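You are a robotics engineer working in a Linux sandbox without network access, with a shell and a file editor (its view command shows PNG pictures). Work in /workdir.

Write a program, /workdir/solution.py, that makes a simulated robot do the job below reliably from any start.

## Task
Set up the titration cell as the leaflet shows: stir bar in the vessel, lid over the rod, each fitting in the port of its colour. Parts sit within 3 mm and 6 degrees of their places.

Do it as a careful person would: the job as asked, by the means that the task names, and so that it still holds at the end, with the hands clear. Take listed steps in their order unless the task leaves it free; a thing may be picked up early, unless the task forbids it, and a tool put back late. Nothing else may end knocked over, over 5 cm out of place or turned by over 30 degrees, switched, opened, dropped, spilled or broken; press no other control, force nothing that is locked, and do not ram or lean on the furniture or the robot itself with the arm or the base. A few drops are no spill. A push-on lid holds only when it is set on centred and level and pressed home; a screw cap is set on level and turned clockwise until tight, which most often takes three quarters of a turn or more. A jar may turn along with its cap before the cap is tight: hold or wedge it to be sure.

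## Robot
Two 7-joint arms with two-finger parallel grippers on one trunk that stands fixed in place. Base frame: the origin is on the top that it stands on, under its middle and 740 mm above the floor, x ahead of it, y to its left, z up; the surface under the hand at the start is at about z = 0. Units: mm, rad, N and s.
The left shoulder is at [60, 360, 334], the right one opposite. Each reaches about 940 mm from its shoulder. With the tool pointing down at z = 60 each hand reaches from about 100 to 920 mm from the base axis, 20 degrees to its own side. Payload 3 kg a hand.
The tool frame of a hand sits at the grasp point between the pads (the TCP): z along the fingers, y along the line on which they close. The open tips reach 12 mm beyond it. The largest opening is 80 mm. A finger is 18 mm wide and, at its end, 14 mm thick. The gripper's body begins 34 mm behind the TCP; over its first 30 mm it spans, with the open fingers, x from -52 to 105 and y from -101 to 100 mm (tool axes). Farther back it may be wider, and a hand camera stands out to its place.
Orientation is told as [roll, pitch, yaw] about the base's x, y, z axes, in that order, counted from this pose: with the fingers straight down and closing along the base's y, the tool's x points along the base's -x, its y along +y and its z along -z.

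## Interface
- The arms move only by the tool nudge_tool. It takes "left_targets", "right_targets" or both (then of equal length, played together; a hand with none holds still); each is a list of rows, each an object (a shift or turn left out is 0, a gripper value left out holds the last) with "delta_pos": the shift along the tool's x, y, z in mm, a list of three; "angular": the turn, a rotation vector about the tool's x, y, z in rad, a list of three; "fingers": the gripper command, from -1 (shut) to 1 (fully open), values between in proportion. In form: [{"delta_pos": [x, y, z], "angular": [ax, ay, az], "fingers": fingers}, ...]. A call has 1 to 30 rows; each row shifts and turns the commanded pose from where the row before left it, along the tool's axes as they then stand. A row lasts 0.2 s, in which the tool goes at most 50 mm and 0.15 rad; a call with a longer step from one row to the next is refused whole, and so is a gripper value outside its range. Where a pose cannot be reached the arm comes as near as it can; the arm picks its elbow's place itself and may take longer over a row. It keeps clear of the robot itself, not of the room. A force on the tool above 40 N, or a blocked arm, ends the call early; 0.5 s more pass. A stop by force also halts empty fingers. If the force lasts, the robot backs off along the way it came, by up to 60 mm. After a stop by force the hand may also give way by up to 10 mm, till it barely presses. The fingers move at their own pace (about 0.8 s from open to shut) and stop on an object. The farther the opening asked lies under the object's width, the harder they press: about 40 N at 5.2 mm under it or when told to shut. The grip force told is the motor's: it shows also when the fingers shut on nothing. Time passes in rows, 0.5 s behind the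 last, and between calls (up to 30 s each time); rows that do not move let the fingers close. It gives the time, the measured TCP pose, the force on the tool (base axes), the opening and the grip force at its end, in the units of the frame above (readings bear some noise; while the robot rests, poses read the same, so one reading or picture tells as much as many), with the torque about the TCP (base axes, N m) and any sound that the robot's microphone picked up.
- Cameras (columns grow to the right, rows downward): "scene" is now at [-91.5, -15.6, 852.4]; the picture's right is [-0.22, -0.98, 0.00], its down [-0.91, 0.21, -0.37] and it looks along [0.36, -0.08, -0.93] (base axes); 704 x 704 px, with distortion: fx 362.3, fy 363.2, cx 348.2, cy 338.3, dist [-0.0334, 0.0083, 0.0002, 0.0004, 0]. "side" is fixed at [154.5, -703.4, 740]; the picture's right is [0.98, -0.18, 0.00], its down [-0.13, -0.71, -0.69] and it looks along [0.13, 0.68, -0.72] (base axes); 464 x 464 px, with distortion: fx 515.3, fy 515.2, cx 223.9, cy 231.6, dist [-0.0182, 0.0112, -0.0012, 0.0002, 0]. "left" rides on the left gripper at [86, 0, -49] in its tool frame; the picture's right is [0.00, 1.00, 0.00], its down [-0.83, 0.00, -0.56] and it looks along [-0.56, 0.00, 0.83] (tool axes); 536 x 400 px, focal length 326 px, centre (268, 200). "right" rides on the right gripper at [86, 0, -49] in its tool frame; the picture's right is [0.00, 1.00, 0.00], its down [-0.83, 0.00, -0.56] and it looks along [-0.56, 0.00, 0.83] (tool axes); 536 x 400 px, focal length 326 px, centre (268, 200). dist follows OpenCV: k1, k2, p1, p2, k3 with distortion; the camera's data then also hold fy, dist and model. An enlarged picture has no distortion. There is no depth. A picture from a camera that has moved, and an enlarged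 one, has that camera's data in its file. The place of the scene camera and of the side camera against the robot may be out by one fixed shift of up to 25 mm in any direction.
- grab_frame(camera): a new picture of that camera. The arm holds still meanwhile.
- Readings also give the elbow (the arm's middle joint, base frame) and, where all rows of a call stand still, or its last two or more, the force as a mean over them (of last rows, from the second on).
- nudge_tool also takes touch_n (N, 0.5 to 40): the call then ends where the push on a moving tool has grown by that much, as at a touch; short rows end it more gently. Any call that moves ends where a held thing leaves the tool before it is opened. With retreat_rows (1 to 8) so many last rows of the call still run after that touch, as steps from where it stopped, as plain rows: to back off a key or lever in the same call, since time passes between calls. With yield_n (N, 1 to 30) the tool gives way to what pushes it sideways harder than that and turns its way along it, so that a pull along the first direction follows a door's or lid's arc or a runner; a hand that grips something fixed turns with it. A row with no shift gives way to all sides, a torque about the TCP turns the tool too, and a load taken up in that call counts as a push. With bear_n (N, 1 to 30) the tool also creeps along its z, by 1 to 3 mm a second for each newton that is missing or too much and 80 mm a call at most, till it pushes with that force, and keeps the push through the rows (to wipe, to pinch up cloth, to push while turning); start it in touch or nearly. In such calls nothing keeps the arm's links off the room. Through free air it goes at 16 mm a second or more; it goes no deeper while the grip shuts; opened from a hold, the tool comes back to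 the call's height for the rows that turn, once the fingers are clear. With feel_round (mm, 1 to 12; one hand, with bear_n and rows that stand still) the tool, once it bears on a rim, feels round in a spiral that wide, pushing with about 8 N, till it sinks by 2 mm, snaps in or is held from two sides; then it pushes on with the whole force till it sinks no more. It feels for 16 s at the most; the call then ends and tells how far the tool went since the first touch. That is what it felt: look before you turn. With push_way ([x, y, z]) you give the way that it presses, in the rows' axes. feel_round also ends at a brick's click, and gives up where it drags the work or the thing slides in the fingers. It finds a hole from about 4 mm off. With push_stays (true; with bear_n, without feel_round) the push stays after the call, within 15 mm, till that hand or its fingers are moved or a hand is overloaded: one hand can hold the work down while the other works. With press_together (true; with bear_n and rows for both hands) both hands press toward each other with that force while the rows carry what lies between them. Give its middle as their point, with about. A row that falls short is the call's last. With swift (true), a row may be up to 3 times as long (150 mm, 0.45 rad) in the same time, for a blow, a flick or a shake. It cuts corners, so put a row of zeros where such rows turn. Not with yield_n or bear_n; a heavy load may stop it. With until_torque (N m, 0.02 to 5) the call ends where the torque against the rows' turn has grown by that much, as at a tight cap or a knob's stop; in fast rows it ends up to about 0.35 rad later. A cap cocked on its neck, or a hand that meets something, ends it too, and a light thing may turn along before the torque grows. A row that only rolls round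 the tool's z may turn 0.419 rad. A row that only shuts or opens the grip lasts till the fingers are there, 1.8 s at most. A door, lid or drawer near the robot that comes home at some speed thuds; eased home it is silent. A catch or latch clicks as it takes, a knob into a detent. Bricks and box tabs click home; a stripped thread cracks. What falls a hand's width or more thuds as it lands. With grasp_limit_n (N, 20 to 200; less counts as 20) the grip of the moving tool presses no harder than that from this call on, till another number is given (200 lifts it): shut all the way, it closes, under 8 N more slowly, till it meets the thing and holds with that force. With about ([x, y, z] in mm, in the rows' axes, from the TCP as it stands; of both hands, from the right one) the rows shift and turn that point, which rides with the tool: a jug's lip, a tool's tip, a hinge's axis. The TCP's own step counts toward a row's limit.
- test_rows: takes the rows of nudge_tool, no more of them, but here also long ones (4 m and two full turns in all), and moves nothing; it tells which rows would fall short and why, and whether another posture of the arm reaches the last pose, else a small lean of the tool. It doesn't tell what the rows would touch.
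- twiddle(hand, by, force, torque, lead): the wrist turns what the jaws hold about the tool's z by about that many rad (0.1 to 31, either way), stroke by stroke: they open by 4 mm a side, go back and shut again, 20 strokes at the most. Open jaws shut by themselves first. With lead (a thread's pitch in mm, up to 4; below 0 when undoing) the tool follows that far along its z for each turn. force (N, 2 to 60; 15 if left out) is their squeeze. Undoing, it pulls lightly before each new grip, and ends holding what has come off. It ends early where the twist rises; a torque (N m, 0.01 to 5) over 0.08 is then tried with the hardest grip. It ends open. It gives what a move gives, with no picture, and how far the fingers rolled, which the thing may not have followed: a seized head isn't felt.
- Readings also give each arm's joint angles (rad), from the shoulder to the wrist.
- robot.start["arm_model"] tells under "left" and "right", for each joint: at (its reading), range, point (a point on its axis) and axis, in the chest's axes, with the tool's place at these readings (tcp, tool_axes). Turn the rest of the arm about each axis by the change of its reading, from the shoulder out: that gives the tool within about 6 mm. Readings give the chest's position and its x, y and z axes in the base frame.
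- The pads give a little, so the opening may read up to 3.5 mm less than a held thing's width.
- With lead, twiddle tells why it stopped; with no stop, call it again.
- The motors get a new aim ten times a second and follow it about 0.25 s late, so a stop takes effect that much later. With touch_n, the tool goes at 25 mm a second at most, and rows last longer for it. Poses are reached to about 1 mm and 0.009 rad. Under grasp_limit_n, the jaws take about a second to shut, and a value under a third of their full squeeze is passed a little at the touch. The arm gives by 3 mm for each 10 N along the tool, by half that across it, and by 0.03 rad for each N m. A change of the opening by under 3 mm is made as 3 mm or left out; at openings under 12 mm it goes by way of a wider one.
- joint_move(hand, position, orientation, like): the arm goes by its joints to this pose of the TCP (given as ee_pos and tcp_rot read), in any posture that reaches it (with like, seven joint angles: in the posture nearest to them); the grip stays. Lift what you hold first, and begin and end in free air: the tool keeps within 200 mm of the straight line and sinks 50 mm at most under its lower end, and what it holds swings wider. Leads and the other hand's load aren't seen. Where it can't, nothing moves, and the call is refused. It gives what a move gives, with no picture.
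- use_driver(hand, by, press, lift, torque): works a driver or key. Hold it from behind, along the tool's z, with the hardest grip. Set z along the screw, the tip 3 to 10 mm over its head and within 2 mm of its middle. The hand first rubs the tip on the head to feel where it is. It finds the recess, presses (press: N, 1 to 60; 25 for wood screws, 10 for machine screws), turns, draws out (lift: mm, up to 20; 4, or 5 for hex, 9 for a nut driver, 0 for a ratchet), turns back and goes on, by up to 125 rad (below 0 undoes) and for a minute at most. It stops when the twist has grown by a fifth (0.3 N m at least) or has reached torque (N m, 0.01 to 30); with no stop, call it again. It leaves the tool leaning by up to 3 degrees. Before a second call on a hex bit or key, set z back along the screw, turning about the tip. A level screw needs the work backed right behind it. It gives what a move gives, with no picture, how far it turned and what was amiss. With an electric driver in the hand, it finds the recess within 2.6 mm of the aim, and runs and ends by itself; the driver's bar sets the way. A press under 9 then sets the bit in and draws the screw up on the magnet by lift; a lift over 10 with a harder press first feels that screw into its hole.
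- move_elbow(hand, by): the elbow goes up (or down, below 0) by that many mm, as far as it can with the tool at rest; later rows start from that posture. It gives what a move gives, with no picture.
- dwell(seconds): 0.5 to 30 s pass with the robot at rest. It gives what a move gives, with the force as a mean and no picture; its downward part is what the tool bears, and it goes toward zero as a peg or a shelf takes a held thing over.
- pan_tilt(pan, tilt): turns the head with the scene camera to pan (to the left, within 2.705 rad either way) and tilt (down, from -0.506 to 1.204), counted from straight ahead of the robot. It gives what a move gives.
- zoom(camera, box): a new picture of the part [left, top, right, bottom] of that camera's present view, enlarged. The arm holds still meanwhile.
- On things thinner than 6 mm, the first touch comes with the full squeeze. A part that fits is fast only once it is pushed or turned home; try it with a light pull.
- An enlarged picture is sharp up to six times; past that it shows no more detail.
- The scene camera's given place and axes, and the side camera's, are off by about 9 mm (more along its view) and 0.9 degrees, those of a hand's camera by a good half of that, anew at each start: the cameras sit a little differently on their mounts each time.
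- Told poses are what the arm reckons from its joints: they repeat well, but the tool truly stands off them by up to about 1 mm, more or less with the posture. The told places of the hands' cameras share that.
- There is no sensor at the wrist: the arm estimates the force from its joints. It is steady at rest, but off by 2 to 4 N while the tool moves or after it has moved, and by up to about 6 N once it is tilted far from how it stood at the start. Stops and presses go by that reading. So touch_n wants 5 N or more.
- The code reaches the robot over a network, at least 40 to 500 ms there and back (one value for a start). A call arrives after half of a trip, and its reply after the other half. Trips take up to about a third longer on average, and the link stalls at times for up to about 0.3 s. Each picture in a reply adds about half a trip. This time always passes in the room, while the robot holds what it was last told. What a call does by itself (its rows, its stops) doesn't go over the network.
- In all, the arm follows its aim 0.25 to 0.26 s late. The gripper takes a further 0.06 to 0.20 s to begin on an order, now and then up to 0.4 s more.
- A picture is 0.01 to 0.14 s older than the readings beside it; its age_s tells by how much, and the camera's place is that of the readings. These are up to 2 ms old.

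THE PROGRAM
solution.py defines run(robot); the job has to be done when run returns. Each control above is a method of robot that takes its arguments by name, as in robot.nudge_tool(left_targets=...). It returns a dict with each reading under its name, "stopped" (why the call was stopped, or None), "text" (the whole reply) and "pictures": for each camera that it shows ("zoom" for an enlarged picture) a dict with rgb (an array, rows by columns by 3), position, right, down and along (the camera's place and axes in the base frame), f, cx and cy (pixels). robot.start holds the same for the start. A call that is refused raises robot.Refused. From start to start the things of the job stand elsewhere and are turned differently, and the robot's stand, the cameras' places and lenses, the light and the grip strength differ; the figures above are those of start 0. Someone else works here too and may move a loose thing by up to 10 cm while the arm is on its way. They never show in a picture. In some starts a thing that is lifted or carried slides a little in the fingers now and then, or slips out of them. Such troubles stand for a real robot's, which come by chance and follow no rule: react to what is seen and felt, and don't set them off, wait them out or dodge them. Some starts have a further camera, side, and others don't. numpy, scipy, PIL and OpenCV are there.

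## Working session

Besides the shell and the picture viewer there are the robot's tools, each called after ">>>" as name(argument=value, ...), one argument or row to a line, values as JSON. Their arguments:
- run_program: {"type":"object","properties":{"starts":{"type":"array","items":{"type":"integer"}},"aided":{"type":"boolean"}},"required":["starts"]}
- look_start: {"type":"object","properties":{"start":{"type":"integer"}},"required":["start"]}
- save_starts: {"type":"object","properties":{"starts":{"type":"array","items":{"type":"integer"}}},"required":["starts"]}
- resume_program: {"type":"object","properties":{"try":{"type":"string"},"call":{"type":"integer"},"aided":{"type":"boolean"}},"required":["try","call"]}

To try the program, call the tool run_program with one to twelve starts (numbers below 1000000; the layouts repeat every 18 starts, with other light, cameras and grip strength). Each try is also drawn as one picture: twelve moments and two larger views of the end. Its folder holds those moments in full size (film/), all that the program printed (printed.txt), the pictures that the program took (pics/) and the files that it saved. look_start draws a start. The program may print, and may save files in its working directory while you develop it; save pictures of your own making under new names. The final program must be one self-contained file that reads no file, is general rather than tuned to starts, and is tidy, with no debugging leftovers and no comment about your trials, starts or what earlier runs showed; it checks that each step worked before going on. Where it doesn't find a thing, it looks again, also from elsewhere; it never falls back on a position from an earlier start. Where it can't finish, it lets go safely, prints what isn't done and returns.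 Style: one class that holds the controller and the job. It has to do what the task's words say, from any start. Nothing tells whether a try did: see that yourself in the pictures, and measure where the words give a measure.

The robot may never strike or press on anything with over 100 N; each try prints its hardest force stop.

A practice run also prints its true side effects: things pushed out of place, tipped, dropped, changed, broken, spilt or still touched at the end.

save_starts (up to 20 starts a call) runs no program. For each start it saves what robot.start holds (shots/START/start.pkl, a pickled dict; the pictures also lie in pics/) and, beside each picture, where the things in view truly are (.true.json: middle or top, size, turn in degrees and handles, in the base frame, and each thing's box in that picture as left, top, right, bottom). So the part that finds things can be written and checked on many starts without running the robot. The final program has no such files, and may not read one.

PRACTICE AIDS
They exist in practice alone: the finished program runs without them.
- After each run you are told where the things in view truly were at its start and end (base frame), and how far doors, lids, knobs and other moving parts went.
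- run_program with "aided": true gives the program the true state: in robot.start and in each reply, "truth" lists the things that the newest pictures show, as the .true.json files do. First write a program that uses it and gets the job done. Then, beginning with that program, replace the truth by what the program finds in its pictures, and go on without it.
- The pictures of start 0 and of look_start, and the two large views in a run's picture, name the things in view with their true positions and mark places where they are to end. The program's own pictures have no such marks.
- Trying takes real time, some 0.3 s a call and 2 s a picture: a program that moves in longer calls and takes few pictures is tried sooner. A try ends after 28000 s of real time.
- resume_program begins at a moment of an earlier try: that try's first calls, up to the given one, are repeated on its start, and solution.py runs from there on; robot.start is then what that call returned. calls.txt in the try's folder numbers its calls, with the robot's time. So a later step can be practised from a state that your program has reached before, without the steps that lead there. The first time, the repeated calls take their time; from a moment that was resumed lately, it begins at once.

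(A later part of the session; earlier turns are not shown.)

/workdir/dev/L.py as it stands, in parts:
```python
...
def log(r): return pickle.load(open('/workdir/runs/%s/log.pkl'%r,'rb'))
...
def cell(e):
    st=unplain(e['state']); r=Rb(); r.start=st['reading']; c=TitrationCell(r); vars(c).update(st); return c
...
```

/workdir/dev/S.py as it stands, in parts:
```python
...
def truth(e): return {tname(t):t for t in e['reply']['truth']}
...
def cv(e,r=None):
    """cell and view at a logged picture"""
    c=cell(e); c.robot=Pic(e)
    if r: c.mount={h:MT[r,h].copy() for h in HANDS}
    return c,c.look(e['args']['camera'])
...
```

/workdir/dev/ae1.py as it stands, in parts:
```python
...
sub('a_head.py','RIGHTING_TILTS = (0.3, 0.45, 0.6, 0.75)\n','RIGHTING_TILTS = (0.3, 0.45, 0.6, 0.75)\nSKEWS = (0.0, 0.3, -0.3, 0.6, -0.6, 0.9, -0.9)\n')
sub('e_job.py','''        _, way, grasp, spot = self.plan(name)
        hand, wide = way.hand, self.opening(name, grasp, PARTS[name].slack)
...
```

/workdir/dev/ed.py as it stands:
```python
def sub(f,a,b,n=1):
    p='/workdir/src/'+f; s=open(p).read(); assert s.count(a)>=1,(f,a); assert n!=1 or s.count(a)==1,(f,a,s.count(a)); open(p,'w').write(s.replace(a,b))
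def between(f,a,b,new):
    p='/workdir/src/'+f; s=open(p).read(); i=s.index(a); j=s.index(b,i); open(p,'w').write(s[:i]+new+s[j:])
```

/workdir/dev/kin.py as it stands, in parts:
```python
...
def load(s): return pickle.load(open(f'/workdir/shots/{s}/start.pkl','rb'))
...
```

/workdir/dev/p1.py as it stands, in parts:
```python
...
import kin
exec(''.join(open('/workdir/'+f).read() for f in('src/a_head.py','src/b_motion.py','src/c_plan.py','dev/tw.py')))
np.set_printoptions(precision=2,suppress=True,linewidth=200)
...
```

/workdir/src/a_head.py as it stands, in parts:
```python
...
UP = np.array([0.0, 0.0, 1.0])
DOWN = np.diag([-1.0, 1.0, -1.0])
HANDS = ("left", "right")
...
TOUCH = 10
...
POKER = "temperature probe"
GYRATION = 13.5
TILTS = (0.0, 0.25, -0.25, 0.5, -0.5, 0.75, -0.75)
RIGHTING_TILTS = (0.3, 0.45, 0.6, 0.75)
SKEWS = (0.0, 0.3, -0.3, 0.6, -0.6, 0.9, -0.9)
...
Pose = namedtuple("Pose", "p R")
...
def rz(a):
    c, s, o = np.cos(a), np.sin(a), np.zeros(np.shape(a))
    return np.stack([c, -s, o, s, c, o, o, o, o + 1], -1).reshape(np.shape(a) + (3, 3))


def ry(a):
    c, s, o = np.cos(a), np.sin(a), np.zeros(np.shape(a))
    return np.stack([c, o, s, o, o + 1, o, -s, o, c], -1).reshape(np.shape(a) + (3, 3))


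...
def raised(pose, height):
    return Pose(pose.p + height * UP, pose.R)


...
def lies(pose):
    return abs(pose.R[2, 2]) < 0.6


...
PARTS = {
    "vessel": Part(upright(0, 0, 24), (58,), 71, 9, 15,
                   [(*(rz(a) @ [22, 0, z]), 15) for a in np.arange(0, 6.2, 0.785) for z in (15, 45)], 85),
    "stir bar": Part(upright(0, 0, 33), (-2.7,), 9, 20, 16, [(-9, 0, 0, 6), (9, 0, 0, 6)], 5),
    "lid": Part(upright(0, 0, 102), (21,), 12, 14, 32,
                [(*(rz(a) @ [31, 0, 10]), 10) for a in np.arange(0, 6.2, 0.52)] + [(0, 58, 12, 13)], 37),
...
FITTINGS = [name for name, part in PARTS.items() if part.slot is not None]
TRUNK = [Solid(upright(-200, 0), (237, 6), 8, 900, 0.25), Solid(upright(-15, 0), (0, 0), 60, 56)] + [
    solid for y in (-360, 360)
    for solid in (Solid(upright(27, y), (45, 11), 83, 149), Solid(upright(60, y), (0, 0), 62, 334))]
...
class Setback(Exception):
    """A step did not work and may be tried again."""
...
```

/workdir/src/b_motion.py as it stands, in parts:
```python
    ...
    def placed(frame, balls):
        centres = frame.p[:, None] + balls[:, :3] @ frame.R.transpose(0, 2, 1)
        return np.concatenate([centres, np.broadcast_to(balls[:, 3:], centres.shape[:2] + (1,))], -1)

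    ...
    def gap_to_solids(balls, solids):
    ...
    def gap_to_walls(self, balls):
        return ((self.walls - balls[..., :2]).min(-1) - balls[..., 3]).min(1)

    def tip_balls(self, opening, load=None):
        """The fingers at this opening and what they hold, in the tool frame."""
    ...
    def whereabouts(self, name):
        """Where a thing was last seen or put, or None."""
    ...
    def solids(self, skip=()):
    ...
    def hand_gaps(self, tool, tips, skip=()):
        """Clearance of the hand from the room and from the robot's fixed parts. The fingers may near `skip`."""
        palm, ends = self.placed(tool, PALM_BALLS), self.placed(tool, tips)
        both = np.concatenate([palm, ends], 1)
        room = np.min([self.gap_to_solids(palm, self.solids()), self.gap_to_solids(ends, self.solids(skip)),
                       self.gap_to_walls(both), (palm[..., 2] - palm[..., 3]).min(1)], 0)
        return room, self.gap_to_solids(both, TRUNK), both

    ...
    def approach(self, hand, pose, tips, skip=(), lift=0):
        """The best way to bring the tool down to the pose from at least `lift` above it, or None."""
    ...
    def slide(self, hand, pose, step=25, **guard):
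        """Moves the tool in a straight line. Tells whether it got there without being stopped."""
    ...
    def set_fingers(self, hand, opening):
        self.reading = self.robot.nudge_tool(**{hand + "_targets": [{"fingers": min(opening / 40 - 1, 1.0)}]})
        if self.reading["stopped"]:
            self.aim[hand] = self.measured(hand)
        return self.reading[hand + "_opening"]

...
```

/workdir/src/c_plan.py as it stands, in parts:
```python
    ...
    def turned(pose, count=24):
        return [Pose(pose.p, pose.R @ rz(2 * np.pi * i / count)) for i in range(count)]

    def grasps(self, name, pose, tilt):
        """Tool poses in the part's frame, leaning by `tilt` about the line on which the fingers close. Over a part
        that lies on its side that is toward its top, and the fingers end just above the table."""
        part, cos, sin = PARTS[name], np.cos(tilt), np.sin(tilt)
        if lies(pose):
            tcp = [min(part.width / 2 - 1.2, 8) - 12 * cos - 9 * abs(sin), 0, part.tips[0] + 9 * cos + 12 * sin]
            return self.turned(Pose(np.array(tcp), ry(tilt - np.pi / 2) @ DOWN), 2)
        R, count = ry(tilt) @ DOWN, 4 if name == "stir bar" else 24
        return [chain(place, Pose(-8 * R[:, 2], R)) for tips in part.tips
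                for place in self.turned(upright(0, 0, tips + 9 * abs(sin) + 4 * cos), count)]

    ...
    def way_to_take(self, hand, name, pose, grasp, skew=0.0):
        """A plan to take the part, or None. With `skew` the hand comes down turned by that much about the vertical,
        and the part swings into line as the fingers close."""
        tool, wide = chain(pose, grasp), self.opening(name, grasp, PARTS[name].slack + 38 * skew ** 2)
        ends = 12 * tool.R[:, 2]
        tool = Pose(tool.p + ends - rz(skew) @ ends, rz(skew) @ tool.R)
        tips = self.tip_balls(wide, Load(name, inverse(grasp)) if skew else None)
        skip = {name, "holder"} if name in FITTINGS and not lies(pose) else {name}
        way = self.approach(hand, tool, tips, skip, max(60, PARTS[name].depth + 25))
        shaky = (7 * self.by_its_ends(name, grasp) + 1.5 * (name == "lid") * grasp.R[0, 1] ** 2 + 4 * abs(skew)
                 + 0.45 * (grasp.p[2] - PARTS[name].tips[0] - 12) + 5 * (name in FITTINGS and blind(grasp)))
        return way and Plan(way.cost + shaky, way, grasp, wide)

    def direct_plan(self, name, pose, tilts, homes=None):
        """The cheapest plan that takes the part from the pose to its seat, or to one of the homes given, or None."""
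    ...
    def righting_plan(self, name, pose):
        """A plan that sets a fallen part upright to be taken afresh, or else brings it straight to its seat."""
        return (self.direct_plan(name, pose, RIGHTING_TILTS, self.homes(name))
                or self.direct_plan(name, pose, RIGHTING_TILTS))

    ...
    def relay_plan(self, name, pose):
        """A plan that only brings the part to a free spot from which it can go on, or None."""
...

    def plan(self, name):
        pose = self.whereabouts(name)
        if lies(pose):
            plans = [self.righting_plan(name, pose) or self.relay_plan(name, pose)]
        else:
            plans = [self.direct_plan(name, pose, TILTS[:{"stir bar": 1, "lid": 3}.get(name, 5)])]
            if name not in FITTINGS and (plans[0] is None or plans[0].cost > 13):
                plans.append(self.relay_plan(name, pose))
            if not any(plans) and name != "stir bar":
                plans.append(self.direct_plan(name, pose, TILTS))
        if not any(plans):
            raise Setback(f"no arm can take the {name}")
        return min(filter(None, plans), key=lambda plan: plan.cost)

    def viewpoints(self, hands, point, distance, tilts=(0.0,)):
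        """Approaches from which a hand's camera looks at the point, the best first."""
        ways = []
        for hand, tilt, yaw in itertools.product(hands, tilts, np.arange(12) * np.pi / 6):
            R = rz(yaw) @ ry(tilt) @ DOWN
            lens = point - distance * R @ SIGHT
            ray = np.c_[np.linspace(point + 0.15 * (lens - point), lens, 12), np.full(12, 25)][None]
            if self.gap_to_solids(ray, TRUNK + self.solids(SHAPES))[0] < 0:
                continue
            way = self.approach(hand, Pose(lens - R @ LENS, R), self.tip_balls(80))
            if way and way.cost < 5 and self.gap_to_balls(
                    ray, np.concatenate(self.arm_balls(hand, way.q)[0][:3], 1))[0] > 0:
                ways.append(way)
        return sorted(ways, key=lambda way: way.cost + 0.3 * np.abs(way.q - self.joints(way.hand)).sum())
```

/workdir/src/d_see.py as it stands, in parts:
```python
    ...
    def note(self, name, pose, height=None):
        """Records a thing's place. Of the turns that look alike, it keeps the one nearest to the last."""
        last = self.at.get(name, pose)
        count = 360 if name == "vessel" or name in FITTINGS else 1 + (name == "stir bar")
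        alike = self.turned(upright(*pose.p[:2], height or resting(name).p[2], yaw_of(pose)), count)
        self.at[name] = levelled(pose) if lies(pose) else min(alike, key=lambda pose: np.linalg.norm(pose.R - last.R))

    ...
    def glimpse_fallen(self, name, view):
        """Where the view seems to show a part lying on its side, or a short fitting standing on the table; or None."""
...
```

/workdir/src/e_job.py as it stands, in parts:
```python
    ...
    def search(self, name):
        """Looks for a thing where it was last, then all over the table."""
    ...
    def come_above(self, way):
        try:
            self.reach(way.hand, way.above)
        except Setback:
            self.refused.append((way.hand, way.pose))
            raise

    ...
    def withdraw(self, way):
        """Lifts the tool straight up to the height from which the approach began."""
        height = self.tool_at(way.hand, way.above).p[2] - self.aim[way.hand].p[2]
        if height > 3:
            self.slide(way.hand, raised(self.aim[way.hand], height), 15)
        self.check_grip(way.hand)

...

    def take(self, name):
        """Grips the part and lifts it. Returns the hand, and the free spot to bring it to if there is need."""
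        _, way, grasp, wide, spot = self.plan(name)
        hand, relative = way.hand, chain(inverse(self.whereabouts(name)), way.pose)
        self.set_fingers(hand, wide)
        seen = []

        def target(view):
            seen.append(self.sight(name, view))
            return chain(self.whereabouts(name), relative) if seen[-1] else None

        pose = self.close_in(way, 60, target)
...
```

>>> run_program(
  starts=[1012,1013,1014,1015,1016,1017,1018,1019,1020,1021,1022,1023],
)

```text
start 1012: the program ran to its end; ended at 575 s after 284 calls; force stops 0; side effects: none; picture: runs/030_start1012/film.png
truly, at the start (base frame, mm): cell stand middle [408.0, 224.0, 70.0], turned 58.0 degrees; titration vessel middle [166.0, 515.0, 43.0], turned 152.0 degrees; long stir bar middle [158.0, 675.0, 5.0], turned -1.0 degrees; cell lid middle [324.0, 493.0, 19.0], turned -138.0 degrees; electrode sleeve middle [236.0, 327.0, 98.0], turned -91.0 degrees; glass electrode middle [232.0, 167.0, 79.0], turned -91.0 degrees; dosing tip middle [234.0, 247.0, 81.0], turned -91.0 degrees; temperature probe middle [233.0, 207.0, 83.0], turned -91.0 degrees; drying tube middle [232.0, 127.0, 117.0], turned -91.0 degrees; port stopper middle [235.0, 287.0, 107.0], turned -91.0 degrees; keeper disc middle [418.0, -125.0, 12.0], turned -90.0 degrees; leaflet middle [619.0, 394.0, 133.0], turned -91.0 degrees; leaflet middle [622.0, -290.0, 133.0], turned -90.0 degrees; slotted carrier middle [273.0, -125.0, 18.0], turned -90.0 degrees
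truly, at the end (base frame, mm): cell stand middle [408.0, 224.0, 70.0], turned 58.0 degrees; titration vessel middle [419.0, 217.0, 67.0], turned 61.0 degrees; long stir bar middle [419.0, 217.0, 33.0], turned 59.0 degrees; cell lid middle [406.0, 226.0, 121.0], turned 58.0 degrees; electrode sleeve middle [398.0, 231.0, 121.0], turned 103.0 degrees; glass electrode middle [398.0, 231.0, 115.0], turned 104.0 degrees; dosing tip middle [399.0, 202.0, 105.0], turned -151.0 degrees; temperature probe middle [424.0, 242.0, 107.0], turned -78.0 degrees; drying tube middle [428.0, 194.0, 140.0], turned 27.0 degrees; port stopper middle [443.0, 220.0, 131.0], turned 133.0 degrees
The cell is set up.

start 1013: the program ran to its end; ended at 451 s after 269 calls; force stops 0; side effects: none; picture: runs/030_start1013/film.png
truly, at the start (base frame, mm): cell stand middle [409.0, -1.0, 70.0], turned 48.0 degrees; titration vessel middle [381.0, 205.0, 43.0], turned 90.0 degrees; long stir bar middle [306.0, 193.0, 5.0], turned 22.0 degrees; cell lid middle [182.0, 179.0, 19.0], turned -117.0 degrees; electrode sleeve middle [172.0, -52.0, 98.0], turned -98.0 degrees; glass electrode middle [151.0, -210.0, 79.0], turned -98.0 degrees; dosing tip middle [161.0, -131.0, 81.0], turned -98.0 degrees; temperature probe middle [156.0, -171.0, 83.0], turned -98.0 degrees; drying tube middle [145.0, -250.0, 117.0], turned -98.0 degrees; port stopper middle [167.0, -91.0, 107.0], turned -98.0 degrees; leaflet middle [622.0, -50.0, 133.0], turned -90.0 degrees
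truly, at the end (base frame, mm): cell stand middle [409.0, -1.0, 70.0], turned 48.0 degrees; titration vessel middle [419.0, -9.0, 67.0], turned -103.0 degrees; long stir bar middle [419.0, -10.0, 33.0], turned 48.0 degrees; cell lid middle [408.0, 1.0, 121.0], turned 48.0 degrees; electrode sleeve middle [401.0, 8.0, 121.0], turned 137.0 degrees; glass electrode middle [401.0, 8.0, 114.0], turned -86.0 degrees; dosing tip middle [397.0, -22.0, 105.0], turned -90.0 degrees; temperature probe middle [429.0, 14.0, 107.0], turned -55.0 degrees; drying tube middle [424.0, -33.0, 140.0], turned -147.0 degrees; port stopper middle [444.0, -11.0, 131.0], turned -36.0 degrees
The cell is set up.

start 1014: the program ran to its end; ended at 487 s after 308 calls; force stops 0; side effects: none; picture: runs/030_start1014/film.png
truly, at the start (base frame, mm): cell stand middle [315.0, 126.0, 70.0], turned -126.0 degrees; titration vessel middle [459.0, 354.0, 43.0], turned 89.0 degrees; long stir bar middle [162.0, 136.0, 5.0], turned 172.0 degrees; cell lid middle [265.0, 440.0, 19.0], turned -164.0 degrees; electrode sleeve middle [256.0, -7.0, 98.0], turned -88.0 degrees; glass electrode middle [261.0, -167.0, 79.0], turned -88.0 degrees; dosing tip middle [259.0, -87.0, 81.0], turned -88.0 degrees; temperature probe middle [260.0, -127.0, 83.0], turned -88.0 degrees; drying tube middle [263.0, -207.0, 117.0], turned -88.0 degrees; port stopper middle [257.0, -47.0, 107.0], turned -88.0 degrees; leaflet middle [582.0, -35.0, 133.0], turned -95.0 degrees; fitting holder middle [259.0, -107.0, 49.0], turned -88.0 degrees
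truly, at the end (base frame, mm): cell stand middle [315.0, 126.0, 70.0], turned -126.0 degrees; titration vessel middle [305.0, 133.0, 67.0], turned 84.0 degrees; long stir bar middle [304.0, 133.0, 33.0], turned -126.0 degrees; cell lid middle [317.0, 124.0, 121.0], turned -125.0 degrees; electrode sleeve middle [325.0, 119.0, 121.0], turned -21.0 degrees; glass electrode middle [325.0, 119.0, 114.0], turned 159.0 degrees; dosing tip middle [324.0, 148.0, 105.0], turned -91.0 degrees; temperature probe middle [297.0, 109.0, 107.0], turned -96.0 degrees; drying tube middle [296.0, 157.0, 140.0], turned 25.0 degrees; port stopper middle [280.0, 132.0, 131.0], turned -158.0 degrees
lid: the lid slipped out of the fingers
lid: the lid is not where it was
The cell is set up.

start 1015: the program ran to its end; ended at 781 s after 431 calls; force stops 0; side effects: none; picture: runs/030_start1015/film.png
truly, at the start (base frame, mm): cell stand middle [308.0, 72.0, 70.0], turned -6.0 degrees; titration vessel middle [29.0, 112.0, 43.0], turned -49.0 degrees; long stir bar middle [463.0, 237.0, 5.0], turned -81.0 degrees; cell lid middle [310.0, 272.0, 19.0], turned 44.0 degrees; electrode sleeve middle [302.0, -100.0, 98.0], turned -67.0 degrees; glass electrode middle [364.0, -247.0, 79.0], turned -67.0 degrees; dosing tip middle [333.0, -174.0, 81.0], turned -67.0 degrees; temperature probe middle [348.0, -211.0, 83.0], turned -67.0 degrees; drying tube middle [379.0, -284.0, 117.0], turned -67.0 degrees; port stopper middle [317.0, -137.0, 107.0], turned -67.0 degrees; leaflet middle [565.0, -38.0, 133.0], turned -92.0 degrees; fitting holder middle [340.0, -192.0, 49.0], turned -67.0 degrees; keeper disc middle [368.0, -475.0, 12.0], turned -90.0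 degrees; leaflet middle [572.0, -640.0, 133.0], turned -90.0 degrees
truly, at the end (base frame, mm): cell stand middle [308.0, 72.0, 70.0], turned -6.0 degrees; titration vessel middle [307.0, 59.0, 67.0], turned -54.0 degrees; long stir bar middle [307.0, 59.0, 33.0], turned -3.0 degrees; cell lid middle [308.0, 74.0, 121.0], turned -7.0 degrees; electrode sleeve middle [309.0, 83.0, 121.0], turned 68.0 degrees; glass electrode middle [309.0, 83.0, 114.0], turned 158.0 degrees; dosing tip middle [283.0, 69.0, 105.0], turned 125.0 degrees; temperature probe middle [330.0, 64.0, 107.0], turned -93.0 degrees; drying tube middle [289.0, 41.0, 140.0], turned -36.0 degrees; port stopper middle [318.0, 37.0, 131.0], turned -66.0 degrees
The cell is set up.

start 1016: the program ran to its end; ended at 535 s after 328 calls; force stops 0; side effects: none; picture: runs/030_start1016/film.png
truly, at the start (base frame, mm): cell stand middle [380.0, 46.0, 70.0], turned -98.0 degrees; titration vessel middle [150.0, 65.0, 43.0], turned 38.0 degrees; long stir bar middle [194.0, 282.0, 5.0], turned 6.0 degrees; cell lid middle [343.0, 211.0, 19.0], turned 140.0 degrees; electrode sleeve middle [233.0, -62.0, 98.0], turned -120.0 degrees; glass electrode middle [154.0, -202.0, 79.0], turned -120.0 degrees; dosing tip middle [193.0, -132.0, 81.0], turned -120.0 degrees; temperature probe middle [174.0, -167.0, 83.0], turned -120.0 degrees; drying tube middle [134.0, -236.0, 117.0], turned -120.0 degrees; port stopper middle [213.0, -97.0, 107.0], turned -120.0 degrees; leaflet middle [593.0, 116.0, 133.0], turned -84.0 degrees; keeper disc middle [418.0, -425.0, 12.0], turned -90.0 degrees; leaflet middle [621.0, -590.0, 133.0], turned -90.0 degrees; slotted carrier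 middle [273.0, -425.0, 18.0], turned -90.0 degrees
truly, at the end (base frame, mm): cell stand middle [380.0, 46.0, 70.0], turned -98.0 degrees; titration vessel middle [368.0, 48.0, 67.0], turned 29.0 degrees; long stir bar middle [368.0, 47.0, 33.0], turned 82.0 degrees; cell lid middle [383.0, 45.0, 121.0], turned -97.0 degrees; electrode sleeve middle [393.0, 44.0, 121.0], turned -24.0 degrees; glass electrode middle [393.0, 44.0, 114.0], turned -97.0 degrees; dosing tip middle [379.0, 70.0, 105.0], turned 52.0 degrees; temperature probe middle [373.0, 22.0, 107.0], turned 97.0 degrees; drying tube middle [350.0, 64.0, 140.0], turned 52.0 degrees; port stopper middle [346.0, 35.0, 131.0], turned 17.0 degrees
stir bar: the stir bar slipped out of the fingers
The cell is set up.

start 1017: the program ran to its end; ended at 527 s after 284 calls; force stops 0; side effects: none; picture: runs/030_start1017/film.png
truly, at the start (base frame, mm): cell stand middle [395.0, 381.0, 70.0], turned 45.0 degrees; titration vessel middle [421.0, 671.0, 43.0], turned 171.0 degrees; long stir bar middle [242.0, 639.0, 5.0], turned -123.0 degrees; cell lid middle [187.0, 504.0, 19.0], turned 122.0 degrees; electrode sleeve middle [211.0, 237.0, 98.0], turned -118.0 degrees; glass electrode middle [137.0, 96.0, 79.0], turned -118.0 degrees; dosing tip middle [174.0, 167.0, 81.0], turned -118.0 degrees; temperature probe middle [156.0, 131.0, 83.0], turned -118.0 degrees; drying tube middle [119.0, 60.0, 117.0], turned -118.0 degrees; port stopper middle [193.0, 202.0, 107.0], turned -118.0 degrees; leaflet middle [622.0, 350.0, 133.0], turned -90.0 degrees; keeper disc middle [418.0, -125.0, 12.0], turned -90.0 degrees; leaflet middle [622.0, -290.0, 133.0], turned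 -90.0 degrees
truly, at the end (base frame, mm): cell stand middle [395.0, 381.0, 70.0], turned 45.0 degrees; titration vessel middle [403.0, 372.0, 67.0], turned -130.0 degrees; long stir bar middle [404.0, 373.0, 33.0], turned -135.0 degrees; cell lid middle [392.0, 383.0, 121.0], turned 44.0 degrees; electrode sleeve middle [386.0, 391.0, 121.0], turned 165.0 degrees; glass electrode middle [386.0, 390.0, 114.0], turned 91.0 degrees; dosing tip middle [380.0, 361.0, 105.0], turned 31.0 degrees; temperature probe middle [415.0, 394.0, 107.0], turned 57.0 degrees; drying tube middle [406.0, 348.0, 140.0], turned 179.0 degrees; port stopper middle [427.0, 368.0, 131.0], turned 168.0 degrees
The cell is set up.

start 1018: the program ran to its end; ended at 572 s after 310 calls; force stops 0; side effects: none; picture: runs/030_start1018/film.png
truly, at the start (base frame, mm): cell stand middle [224.0, 149.0, 70.0], turned 151.0 degrees; titration vessel middle [441.0, 148.0, 43.0], turned 111.0 degrees; long stir bar middle [371.0, 424.0, 5.0], turned 172.0 degrees; cell lid middle [205.0, 343.0, 19.0], turned -46.0 degrees; electrode sleeve middle [131.0, -46.0, 98.0], turned -57.0 degrees; glass electrode middle [218.0, -180.0, 79.0], turned -57.0 degrees; dosing tip middle [175.0, -113.0, 81.0], turned -57.0 degrees; temperature probe middle [196.0, -147.0, 83.0], turned -57.0 degrees; drying tube middle [240.0, -214.0, 117.0], turned -57.0 degrees; port stopper middle [153.0, -80.0, 107.0], turned -57.0 degrees; leaflet middle [620.0, 94.0, 133.0], turned -90.0 degrees; fitting holder middle [185.0, -130.0, 49.0], turned -57.0 degrees
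truly, at the end (base frame, mm): cell stand middle [224.0, 149.0, 70.0], turned 151.0 degrees; titration vessel middle [230.0, 160.0, 67.0], turned -37.0 degrees; long stir bar middle [230.0, 160.0, 33.0], turned 151.0 degrees; cell lid middle [223.0, 147.0, 121.0], turned 151.0 degrees; electrode sleeve middle [218.0, 137.0, 121.0], turned -132.0 degrees; glass electrode middle [218.0, 137.0, 114.0], turned -162.0 degrees; dosing tip middle [248.0, 141.0, 105.0], turned -9.0 degrees; temperature probe middle [206.0, 164.0, 107.0], turned 47.0 degrees; drying tube middle [253.0, 171.0, 140.0], turned -74.0 degrees; port stopper middle [228.0, 185.0, 131.0], turned -114.0 degrees
The cell is set up.

start 1019: the program ran to its end; ended at 407 s after 262 calls; force stops 0; side effects: none; picture: runs/030_start1019/film.png
truly, at the start (base frame, mm): cell stand middle [247.0, 62.0, 70.0], turned -78.0 degrees; titration vessel middle [404.0, 79.0, 43.0], turned -171.0 degrees; long stir bar middle [430.0, 201.0, 5.0], turned -114.0 degrees; cell lid middle [388.0, 365.0, 19.0], turned 168.0 degrees; electrode sleeve middle [291.0, -74.0, 98.0], turned -60.0 degrees; glass electrode middle [372.0, -212.0, 79.0], turned -60.0 degrees; dosing tip middle [331.0, -143.0, 81.0], turned -60.0 degrees; temperature probe middle [352.0, -177.0, 83.0], turned -60.0 degrees; drying tube middle [392.0, -246.0, 117.0], turned -60.0 degrees; port stopper middle [311.0, -108.0, 107.0], turned -60.0 degrees; leaflet middle [622.0, -590.0, 133.0], turned -90.0 degrees; leaflet middle [606.0, 3.0, 133.0], turned -86.0 degrees; keeper disc middle [418.0, -425.0, 12.0], turned -90.0 degrees; fitting holder middle [342.0, -160.0, 49.0], turned -60.0 degrees
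truly, at the end (base frame, mm): cell stand middle [247.0, 62.0, 70.0], turned -78.0 degrees; titration vessel middle [235.0, 58.0, 67.0], turned -146.0 degrees; long stir bar middle [236.0, 58.0, 33.0], turned -77.0 degrees; cell lid middle [250.0, 62.0, 121.0], turned -79.0 degrees; electrode sleeve middle [261.0, 64.0, 121.0], turned 161.0 degrees; glass electrode middle [261.0, 64.0, 114.0], turned -19.0 degrees; dosing tip middle [239.0, 84.0, 105.0], turned -80.0 degrees; temperature probe middle [248.0, 38.0, 107.0], turned 1.0 degrees; drying tube middle [213.0, 70.0, 140.0], turned -109.0 degrees; port stopper middle [219.0, 41.0, 131.0], turned -159.0 degrees
The cell is set up.

start 1020: the program ran to its end; ended at 567 s after 314 calls; force stops 0; side effects: none; picture: runs/030_start1020/film.png
truly, at the start (base frame, mm): cell stand middle [409.0, -4.0, 70.0], turned -137.0 degrees; titration vessel middle [257.0, 170.0, 43.0], turned -135.0 degrees; long stir bar middle [461.0, 277.0, 5.0], turned -33.0 degrees; cell lid middle [415.0, 381.0, 19.0], turned -114.0 degrees; electrode sleeve middle [141.0, 35.0, 98.0], turned -84.0 degrees; glass electrode middle [158.0, -124.0, 79.0], turned -84.0 degrees; dosing tip middle [149.0, -44.0, 81.0], turned -84.0 degrees; temperature probe middle [154.0, -84.0, 83.0], turned -84.0 degrees; drying tube middle [162.0, -163.0, 117.0], turned -84.0 degrees; port stopper middle [145.0, -4.0, 107.0], turned -84.0 degrees; leaflet middle [615.0, 149.0, 133.0], turned -90.0 degrees; keeper disc middle [418.0, -325.0, 12.0], turned -90.0 degrees; leaflet middle [622.0, -490.0, 133.0], turned -90.0 degrees; slotted carrier middle [273.0, -325.0, 18.0], turned -90.0 degrees
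truly, at the end (base frame, mm): cell stand middle [409.0, -4.0, 70.0], turned -137.0 degrees; titration vessel middle [401.0, 5.0, 67.0], turned -137.0 degrees; long stir bar middle [401.0, 5.0, 33.0], turned -137.0 degrees; cell lid middle [411.0, -6.0, 121.0], turned -137.0 degrees; electrode sleeve middle [418.0, -14.0, 121.0], turned -175.0 degrees; glass electrode middle [418.0, -14.0, 114.0], turned -32.0 degrees; dosing tip middle [423.0, 15.0, 105.0], turned -94.0 degrees; temperature probe middle [389.0, -18.0, 107.0], turned -107.0 degrees; drying tube middle [398.0, 30.0, 140.0], turned -152.0 degrees; port stopper middle [376.0, 9.0, 131.0], turned 8.0 degrees
lid: the lid slipped out of the fingers
lid: the lid is not where it was
lid: the lid slipped out of the fingers
lid: the lid is not where it was
The cell is set up.

start 1021: the program ran to its end; ended at 230 s after 101 calls; force stops 0; side effects: none; picture: runs/030_start1021/film.png
truly, at the start (base frame, mm): cell stand middle [416.0, -11.0, 70.0], turned 0.0 degrees; titration vessel middle [246.0, 65.0, 43.0], turned 122.0 degrees; long stir bar middle [344.0, 93.0, 5.0], turned -120.0 degrees; cell lid middle [388.0, 357.0, 19.0], turned -48.0 degrees; electrode sleeve middle [218.0, -100.0, 98.0], turned -97.0 degrees; glass electrode middle [200.0, -259.0, 79.0], turned -97.0 degrees; dosing tip middle [209.0, -179.0, 81.0], turned -97.0 degrees; temperature probe middle [204.0, -219.0, 83.0], turned -97.0 degrees; drying tube middle [195.0, -298.0, 117.0], turned -97.0 degrees; port stopper middle [214.0, -139.0, 107.0], turned -97.0 degrees; leaflet middle [603.0, 83.0, 133.0], turned -89.0 degrees; keeper disc middle [418.0, -475.0, 12.0], turned -90.0 degrees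; slotted carrier middle [273.0, -475.0, 18.0], turned -90.0 degrees; leaflet middle [622.0, -640.0, 133.0], turned -90.0 degrees; fitting holder middle [207.0, -199.0, 49.0], turned -97.0 degrees
truly, at the end (base frame, mm): cell stand middle [416.0, -11.0, 70.0], turned 0.0 degrees; titration vessel middle [223.0, -28.0, 36.0], turned 167.0 degrees; long stir bar middle [344.0, 93.0, 5.0], turned -120.0 degrees; cell lid middle [388.0, 357.0, 19.0], turned -48.0 degrees; electrode sleeve middle [218.0, -100.0, 98.0], turned -97.0 degrees; glass electrode middle [200.0, -259.0, 79.0], turned -97.0 degrees; dosing tip middle [209.0, -179.0, 81.0], turned -97.0 degrees; temperature probe middle [204.0, -219.0, 83.0], turned -97.0 degrees; drying tube middle [195.0, -298.0, 117.0], turned -97.0 degrees; port stopper middle [214.0, -139.0, 107.0], turned -97.0 degrees
vessel: the vessel slipped out of the fingers
vessel: the vessel is not where it was
vessel: no arm can take the vessel
vessel: no arm can take the vessel
vessel: no arm can take the vessel
vessel: no arm can take the vessel
vessel: no arm can take the vessel
vessel: no arm can take the vessel
vessel: no arm can take the vessel
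vessel: no arm can take the vessel
vessel: no arm can take the vessel
vessel: no arm can take the vessel
vessel: no arm can take the vessel
vessel: no arm can take the vessel
vessel: no arm can take the vessel
vessel: no arm can take the vessel
giving up on the vessel
The vessel is not in place.
The stir bar is not in place.
The lid is not in place.
The sleeve is not in place.
The stopper is not in place.
The temperature probe is not in place.
The dosing tip is not in place.
The drying tube is not in place.
The electrode is not in place.

start 1022: the program ran to its end; ended at 625 s after 360 calls; force stops 0; side effects: none; picture: runs/030_start1022/film.png
truly, at the start (base frame, mm): cell stand middle [174.0, 198.0, 70.0], turned -130.0 degrees; titration vessel middle [317.0, 423.0, 43.0], turned -172.0 degrees; long stir bar middle [469.0, 370.0, 5.0], turned 71.0 degrees; cell lid middle [352.0, 293.0, 19.0], turned -95.0 degrees; electrode sleeve middle [275.0, 16.0, 98.0], turned -75.0 degrees; glass electrode middle [316.0, -139.0, 79.0], turned -75.0 degrees; dosing tip middle [296.0, -61.0, 81.0], turned -75.0 degrees; temperature probe middle [306.0, -100.0, 83.0], turned -75.0 degrees; drying tube middle [327.0, -177.0, 117.0], turned -75.0 degrees; port stopper middle [286.0, -23.0, 107.0], turned -75.0 degrees; leaflet middle [622.0, 150.0, 133.0], turned -90.0 degrees; fitting holder middle [301.0, -81.0, 49.0], turned -75.0 degrees
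truly, at the end (base frame, mm): cell stand middle [174.0, 198.0, 70.0], turned -130.0 degrees; titration vessel middle [165.0, 206.0, 67.0], turned -119.0 degrees; long stir bar middle [164.0, 207.0, 33.0], turned 49.0 degrees; cell lid middle [176.0, 197.0, 121.0], turned -131.0 degrees; electrode sleeve middle [184.0, 190.0, 121.0], turned -9.0 degrees; glass electrode middle [184.0, 190.0, 114.0], turned -132.0 degrees; dosing tip middle [186.0, 220.0, 105.0], turned 16.0 degrees; temperature probe middle [155.0, 184.0, 107.0], turned -101.0 degrees; drying tube middle [159.0, 231.0, 140.0], turned -10.0 degrees; port stopper middle [139.0, 209.0, 131.0], turned -167.0 degrees
electrode: the electrode slipped out of the fingers
The cell is set up.

start 1023: the program ran to its end; ended at 561 s after 334 calls; force stops 0; side effects: none; picture: runs/030_start1023/film.png
truly, at the start (base frame, mm): cell stand middle [414.0, 196.0, 70.0], turned -54.0 degrees; titration vessel middle [209.0, 253.0, 43.0], turned 2.0 degrees; long stir bar middle [466.0, 422.0, 5.0], turned -20.0 degrees; cell lid middle [133.0, 490.0, 19.0], turned 119.0 degrees; electrode sleeve middle [224.0, 116.0, 98.0], turned -84.0 degrees; glass electrode middle [239.0, -43.0, 79.0], turned -84.0 degrees; dosing tip middle [232.0, 36.0, 81.0], turned -84.0 degrees; temperature probe middle [235.0, -3.0, 83.0], turned -84.0 degrees; drying tube middle [243.0, -83.0, 117.0], turned -84.0 degrees; port stopper middle [228.0, 76.0, 107.0], turned -84.0 degrees; leaflet middle [622.0, 250.0, 133.0], turned -90.0 degrees; fitting holder middle [233.0, 17.0, 49.0], turned -84.0 degrees; keeper disc middle [418.0, -225.0, 12.0], turned -90.0 degrees
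truly, at the end (base frame, mm): cell stand middle [414.0, 196.0, 70.0], turned -54.0 degrees; titration vessel middle [405.0, 190.0, 67.0], turned -144.0 degrees; long stir bar middle [406.0, 189.0, 33.0], turned -52.0 degrees; cell lid middle [417.0, 198.0, 121.0], turned -53.0 degrees; electrode sleeve middle [425.0, 204.0, 121.0], turned -113.0 degrees; glass electrode middle [424.0, 204.0, 114.0], turned -23.0 degrees; dosing tip middle [396.0, 212.0, 105.0], turned 78.0 degrees; temperature probe middle [426.0, 175.0, 107.0], turned 22.0 degrees; drying tube middle [379.0, 188.0, 140.0], turned -83.0 degrees; port stopper middle [397.0, 165.0, 131.0], turned 93.0 degrees
vessel: the vessel is not where it was
The cell is set up.
```

```bash
cd /workdir && cp solution.py final_v2.py && ls runs/030_start1021/film runs/030_start1021/pics | tr '\n' ' ' | cut -c1-900; python3 - <<'EOF'
import glob,cv2,numpy as np
f=sorted(glob.glob('/workdir/runs/030_start1021/pics/*.png'))[-6:]
ims=[cv2.resize(cv2.imread(x),(480,358)) for x in f]
cv2.imwrite('/workdir/v/a.png',np.vstack([np.hstack(ims[:3]),np.hstack(ims[3:])]))
EOF
```

```text
runs/030_start1021/film: 00_0s.png 01_11s.png 02_24s.png 03_59s.png 04_72s.png 05_85s.png 06_118s.png 07_132s.png 08_151s.png 09_171s.png 10_193s.png 11_230s.png  runs/030_start1021/pics: 000_left.json 000_left.png 000_right.json 000_right.png 000_scene.json 000_scene.png 000_side.json 000_side.png 004_left.json 004_left.png 005_right.json 005_right.png 009_right.json 009_right.png 011_right.json 011_right.png 015_left.json 015_left.png 017_left.json 017_left.png 021_left.json 021_left.png 023_left.json 023_left.png 026_left.json 026_left.png 028_left.json 028_left.png 031_left.json 031_left.png 034_left.json 034_left.png 038_left.json 038_left.png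 040_left.json 040_left.png 043_left.json 043_left.png 049_right.json 049_right.png 051_right.json 051_right.png 055_right.json 055_right.png 059_right.json 059_right.png 061_right.json 061_right.png 065_right.json 065_right.png 067_right.json 
```

View /workdir/v/a.png

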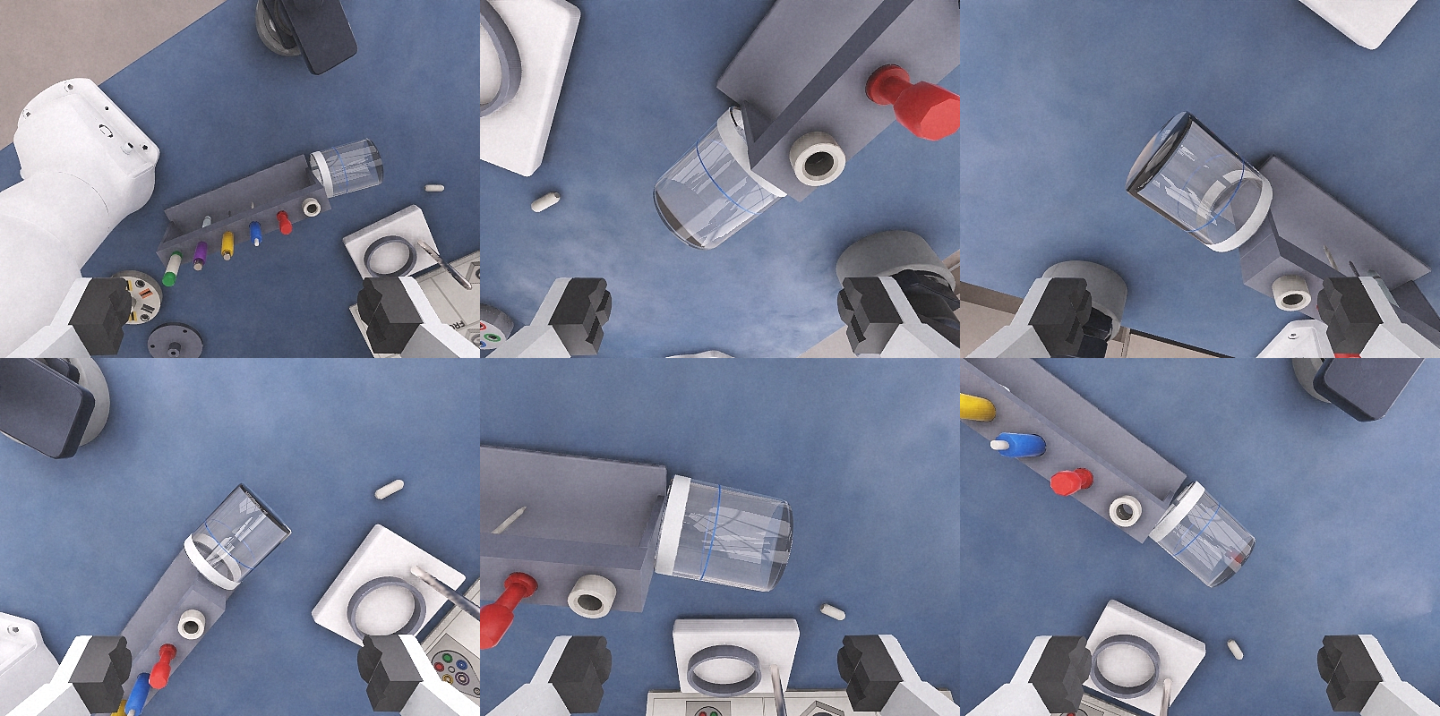

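```bash
cd /workdir && cp -r src src_bak5 && cd dev && cat > ae4.py <<'EOF'
from ed import *
sub('a_head.py','for a in np.arange(0, 6.2, 0.785) for z in (15, 45)], 85),','for a in np.arange(0, 6.2, 0.785) for z in (15, 42, 70)], 85),')
sub('a_head.py','GYRATION = 13.5\n','GYRATION = 13.5\nSHOVE = 70\n')
sub('c_plan.py','''            tcp = [min(part.width / 2 - 1.2, 8) - 12 * cos - 9 * abs(sin), 0, part.tips[0] + 9 * cos + 12 * sin]
            return self.turned(Pose(np.array(tcp), ry(tilt - np.pi / 2) @ DOWN), 2)
''','''            tcp = np.array([min(part.width / 2 - 1.2, 8) - 12 * cos - 9 * abs(sin), 0, 9 * cos + 12 * sin])
            return [grasp for tips in part.tips + (35, 8) * (name == "vessel")
                    for grasp in self.turned(Pose(tcp + tips * UP, ry(tilt - np.pi / 2) @ DOWN), 2)]
''')
sub('c_plan.py','''+ 0.45 * (grasp.p[2] - PARTS[name].tips[0] - 12) +''','''+ 0.45 * abs(grasp.p[2] - PARTS[name].tips[0] - 12) +''')
between('c_plan.py','    def plan(self, name):','    def viewpoints','''    def shove_plan(self, name, pose):
        """The two ends of a push with shut fingers that brings a hemmed-in part toward open table, or None."""
        balls = self.placed(Pose(pose.p[None], pose.R[None]), np.array(PARTS[name].balls, float))[0]
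        points = {tuple(balls[:, :3].mean(0)), *(map(tuple, balls[[0, -1], :3]) if name in FITTINGS else ())}
        tips, ways, shoves = self.tip_balls(0), np.linspace(0, SHOVE, 8)[:, None, None], []
        for heading in rz(np.arange(16) * np.pi / 8)[:, :, 0]:
            swept = balls + ways * [*heading, 0]
            room = np.minimum(self.gap_to_solids(swept, self.solids({name}) + TRUNK), self.gap_to_walls(swept))
            if room.min() > min(room[0], 5) - 3:
                shoves += [(min(room[-1], 60) + self.random.uniform(0, 15), heading, np.array(p)) for p in points]
        for _, heading, point in sorted(shoves, key=lambda shove: -shove[0]):
            along, across = (balls[:, :3] - point) @ heading, np.abs((balls[:, :3] - point) @ np.cross(heading, UP))
            behind = (balls[:, 3] - along)[across < balls[:, 3] + 16].max() + 20
            start = np.r_[(point - behind * heading)[:2], max(2.5, 1.2 * point[2] - 6)]
            for tilt, yaw, hand in itertools.product(TILTS, np.arange(12) * np.pi / 6, HANDS):
                R = rz(yaw) @ ry(tilt) @ DOWN
                path = start + 9 * abs(np.sin(tilt)) * UP - 12 * R[:, 2] + ways[:, 0] * heading
                if self.hand_gaps(Pose(path, np.tile(R, (len(path), 1, 1))), tips, {name})[0].min() > 5:
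                    down, up = (self.approach(hand, Pose(p, R), tips, {name}, 60) for p in path[[0, -1]])
                    if down and up and down.cost + up.cost < 20:
                        return down, up.pose
        return None

    def plan(self, name):
        """The best plan to take a part from where it is, or None."""
        pose = self.whereabouts(name)
        if lies(pose):
            return self.righting_plan(name, pose) or self.relay_plan(name, pose)
        plans = [self.direct_plan(name, pose, TILTS[:{"stir bar": 1, "lid": 3}.get(name, 5)])]
        if name not in FITTINGS and (plans[0] is None or plans[0].cost > 13):
            plans.append(self.relay_plan(name, pose))
        if not any(plans) and name != "stir bar":
            plans.append(self.direct_plan(name, pose, TILTS))
        return min(filter(None, plans), key=lambda plan: plan.cost, default=None)

''')
sub('e_job.py','''    def take(self, name):
        """Grips the part and lifts it. Returns the hand, and the free spot to bring it to if there is need."""
        _, way, grasp, wide, spot = self.plan(name)
''','''    def shove(self, name):
        """Pushes a part that lies hemmed in on the table toward the open, and looks where it has got to."""
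        pose = self.whereabouts(name)
        shove = pose.p[2] < 60 and name not in self.done and self.shove_plan(name, pose)
        if shove:
            way, end = shove
            self.set_fingers(way.hand, 0)
            self.come_above(way)
            self.handled.add(name)
            if not (self.slide(way.hand, raised(way.pose, 60)) and self.slide(way.hand, way.pose, 5, touch_n=TOUCH)
                    and self.slide(way.hand, end, 4, touch_n=TOUCH)):
                self.refused.append((way.hand, way.pose))
            self.withdraw(way)
        self.search(name)

    def take(self, name):
        """Grips the part and lifts it. Returns the hand, and the free spot to bring it to if there is need."""
        plan = self.plan(name)
        if not plan:
            self.shove(name)
            raise Setback(f"no arm could take the {name}")
        _, way, grasp, wide, spot = plan
''')
EOF
python3 ae4.py; cat > ad2.py <<'EOF'
from S import *
cases=[]
for d in sorted(glob.glob('/workdir/runs/02[79]*')):
    L=log(os.path.basename(d)); seen=set()
    for l in open(d+'/rig.txt'):
        if l.startswith('found'):
            n=l[6:l.index(' [')]; k=int(l.split()[-1])
            e=next((e for e in L[k:] if 'state' in e),None); new=e is not None
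            if not new:
                e=[e for e in L if 'state' in e][-1]
            c=cell(e)
            if not new or n not in c.at or not lies(c.at[n]):
                t=[truth(x)[n] for x in L[:k] if 'state' in x and n in truth(x)][-1]
                if t['tilt']<80 or t['centre'][2]>40: continue
                v=[cv(x) for x in L[:k] if 'state' in x and n in truth(x)][-4:]
                g=[g for g in (cc.glimpse_fallen(n,vv) for cc,vv in v) if g and np.linalg.norm(g.p-t['centre'])<50]
                if not g: continue
                c.note(n,g[-1]); c.loose.add(n)
            if n in seen: continue
            seen.add(n); cases.append((d[-3:],n,e['state'],c.at[n]))
pickle.dump(cases,open('ad2.pkl','wb')); print(len(cases))
EOF
export OMP_NUM_THREADS=1; python3 ad2.py; cat > ad4.py <<'EOF'
from S import *
cases=pickle.load(open('ad2.pkl','rb'))
part=int(sys.argv[1]) if len(sys.argv)>1 else None
for k,(r,n,st,pose) in enumerate(cases):
    if part is not None and k%2!=part: continue
    c=cell({'state':st}); c.missed=[]; c.load=dict.fromkeys(HANDS); c.refused=[]; c.random=np.random.default_rng(0)
    order=list(PARTS); c.done=order[:order.index(n)]; c.loose={n}
    for m in FITTINGS:
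        if m!=n: c.at.pop(m,None)
    c.at[n]=pose; c.is_bare=lambda s:True
    t=time.time(); o=''
    for k in range(4):
        p=c.plan(n)
        if p: o+='%s tilt %.2f z%.0f c%.0f'%('R' if p.spot and lies(p.spot) else 'H' if p.spot else 'S',np.pi/2-np.arccos(-p.grasp.R[2,2]),p.grasp.p[2],p.cost); break
        s=c.shove_plan(n,c.at[n])
        if not s: o+='NO'; break
        d=s[1].p-s[0].pose.p; o+='shove%s tilt %.2f '%(d[:2].round(),np.arccos(-s[1].R[2,2])); c.at[n]=Pose(c.at[n].p+d*.8,c.at[n].R)
    if 'shove' in o or 'NO' in o or n=='vessel': print(r,n[:5],pose.p[:2].round(),o,'%.0fs'%(time.time()-t),flush=True)
EOF
(python3 ad4.py 0 > a.txt & python3 ad4.py 1 > b.txt; wait); cat a.txt b.txt | sort
```

```text
41
140 stopp [271.  99.] NO 15s
141 vesse [287. 201.] shove[-49.  49.] tilt 0.00 R tilt -0.25 z14 c46 3s
142 tempe [ 343. -187.] NO 7s
142 vesse [98. -8.] H tilt 0.30 z70 c11 1s
144 elect [ 463. -287.] shove[-65.  27.] tilt 0.00 R tilt 0.00 z22 c21 5s
144 vesse [272. 117.] H tilt 0.30 z70 c11 0s
145 stopp [313. 273.] shove[ 27. -65.] tilt 0.25 R tilt 0.25 z25 c19 10s
146 elect [ 485. -232.] shove[-27. -65.] tilt 0.25 R tilt -0.75 z21 c42 9s
146 stopp [293. -43.] NO 7s
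147 dosin [ 508. -143.] shove[-27. -65.] tilt 0.50 R tilt -0.25 z28 c19 2s
147 elect [213. -57.] NO 8s
147 sleev [317. -53.] NO 4s
147 stopp [ 232. -146.] NO 11s
147 tempe [282. -93.] NO 5s
148 tempe [290. 184.] NO 10s
156 tempe [437.  66.] NO 4s
```

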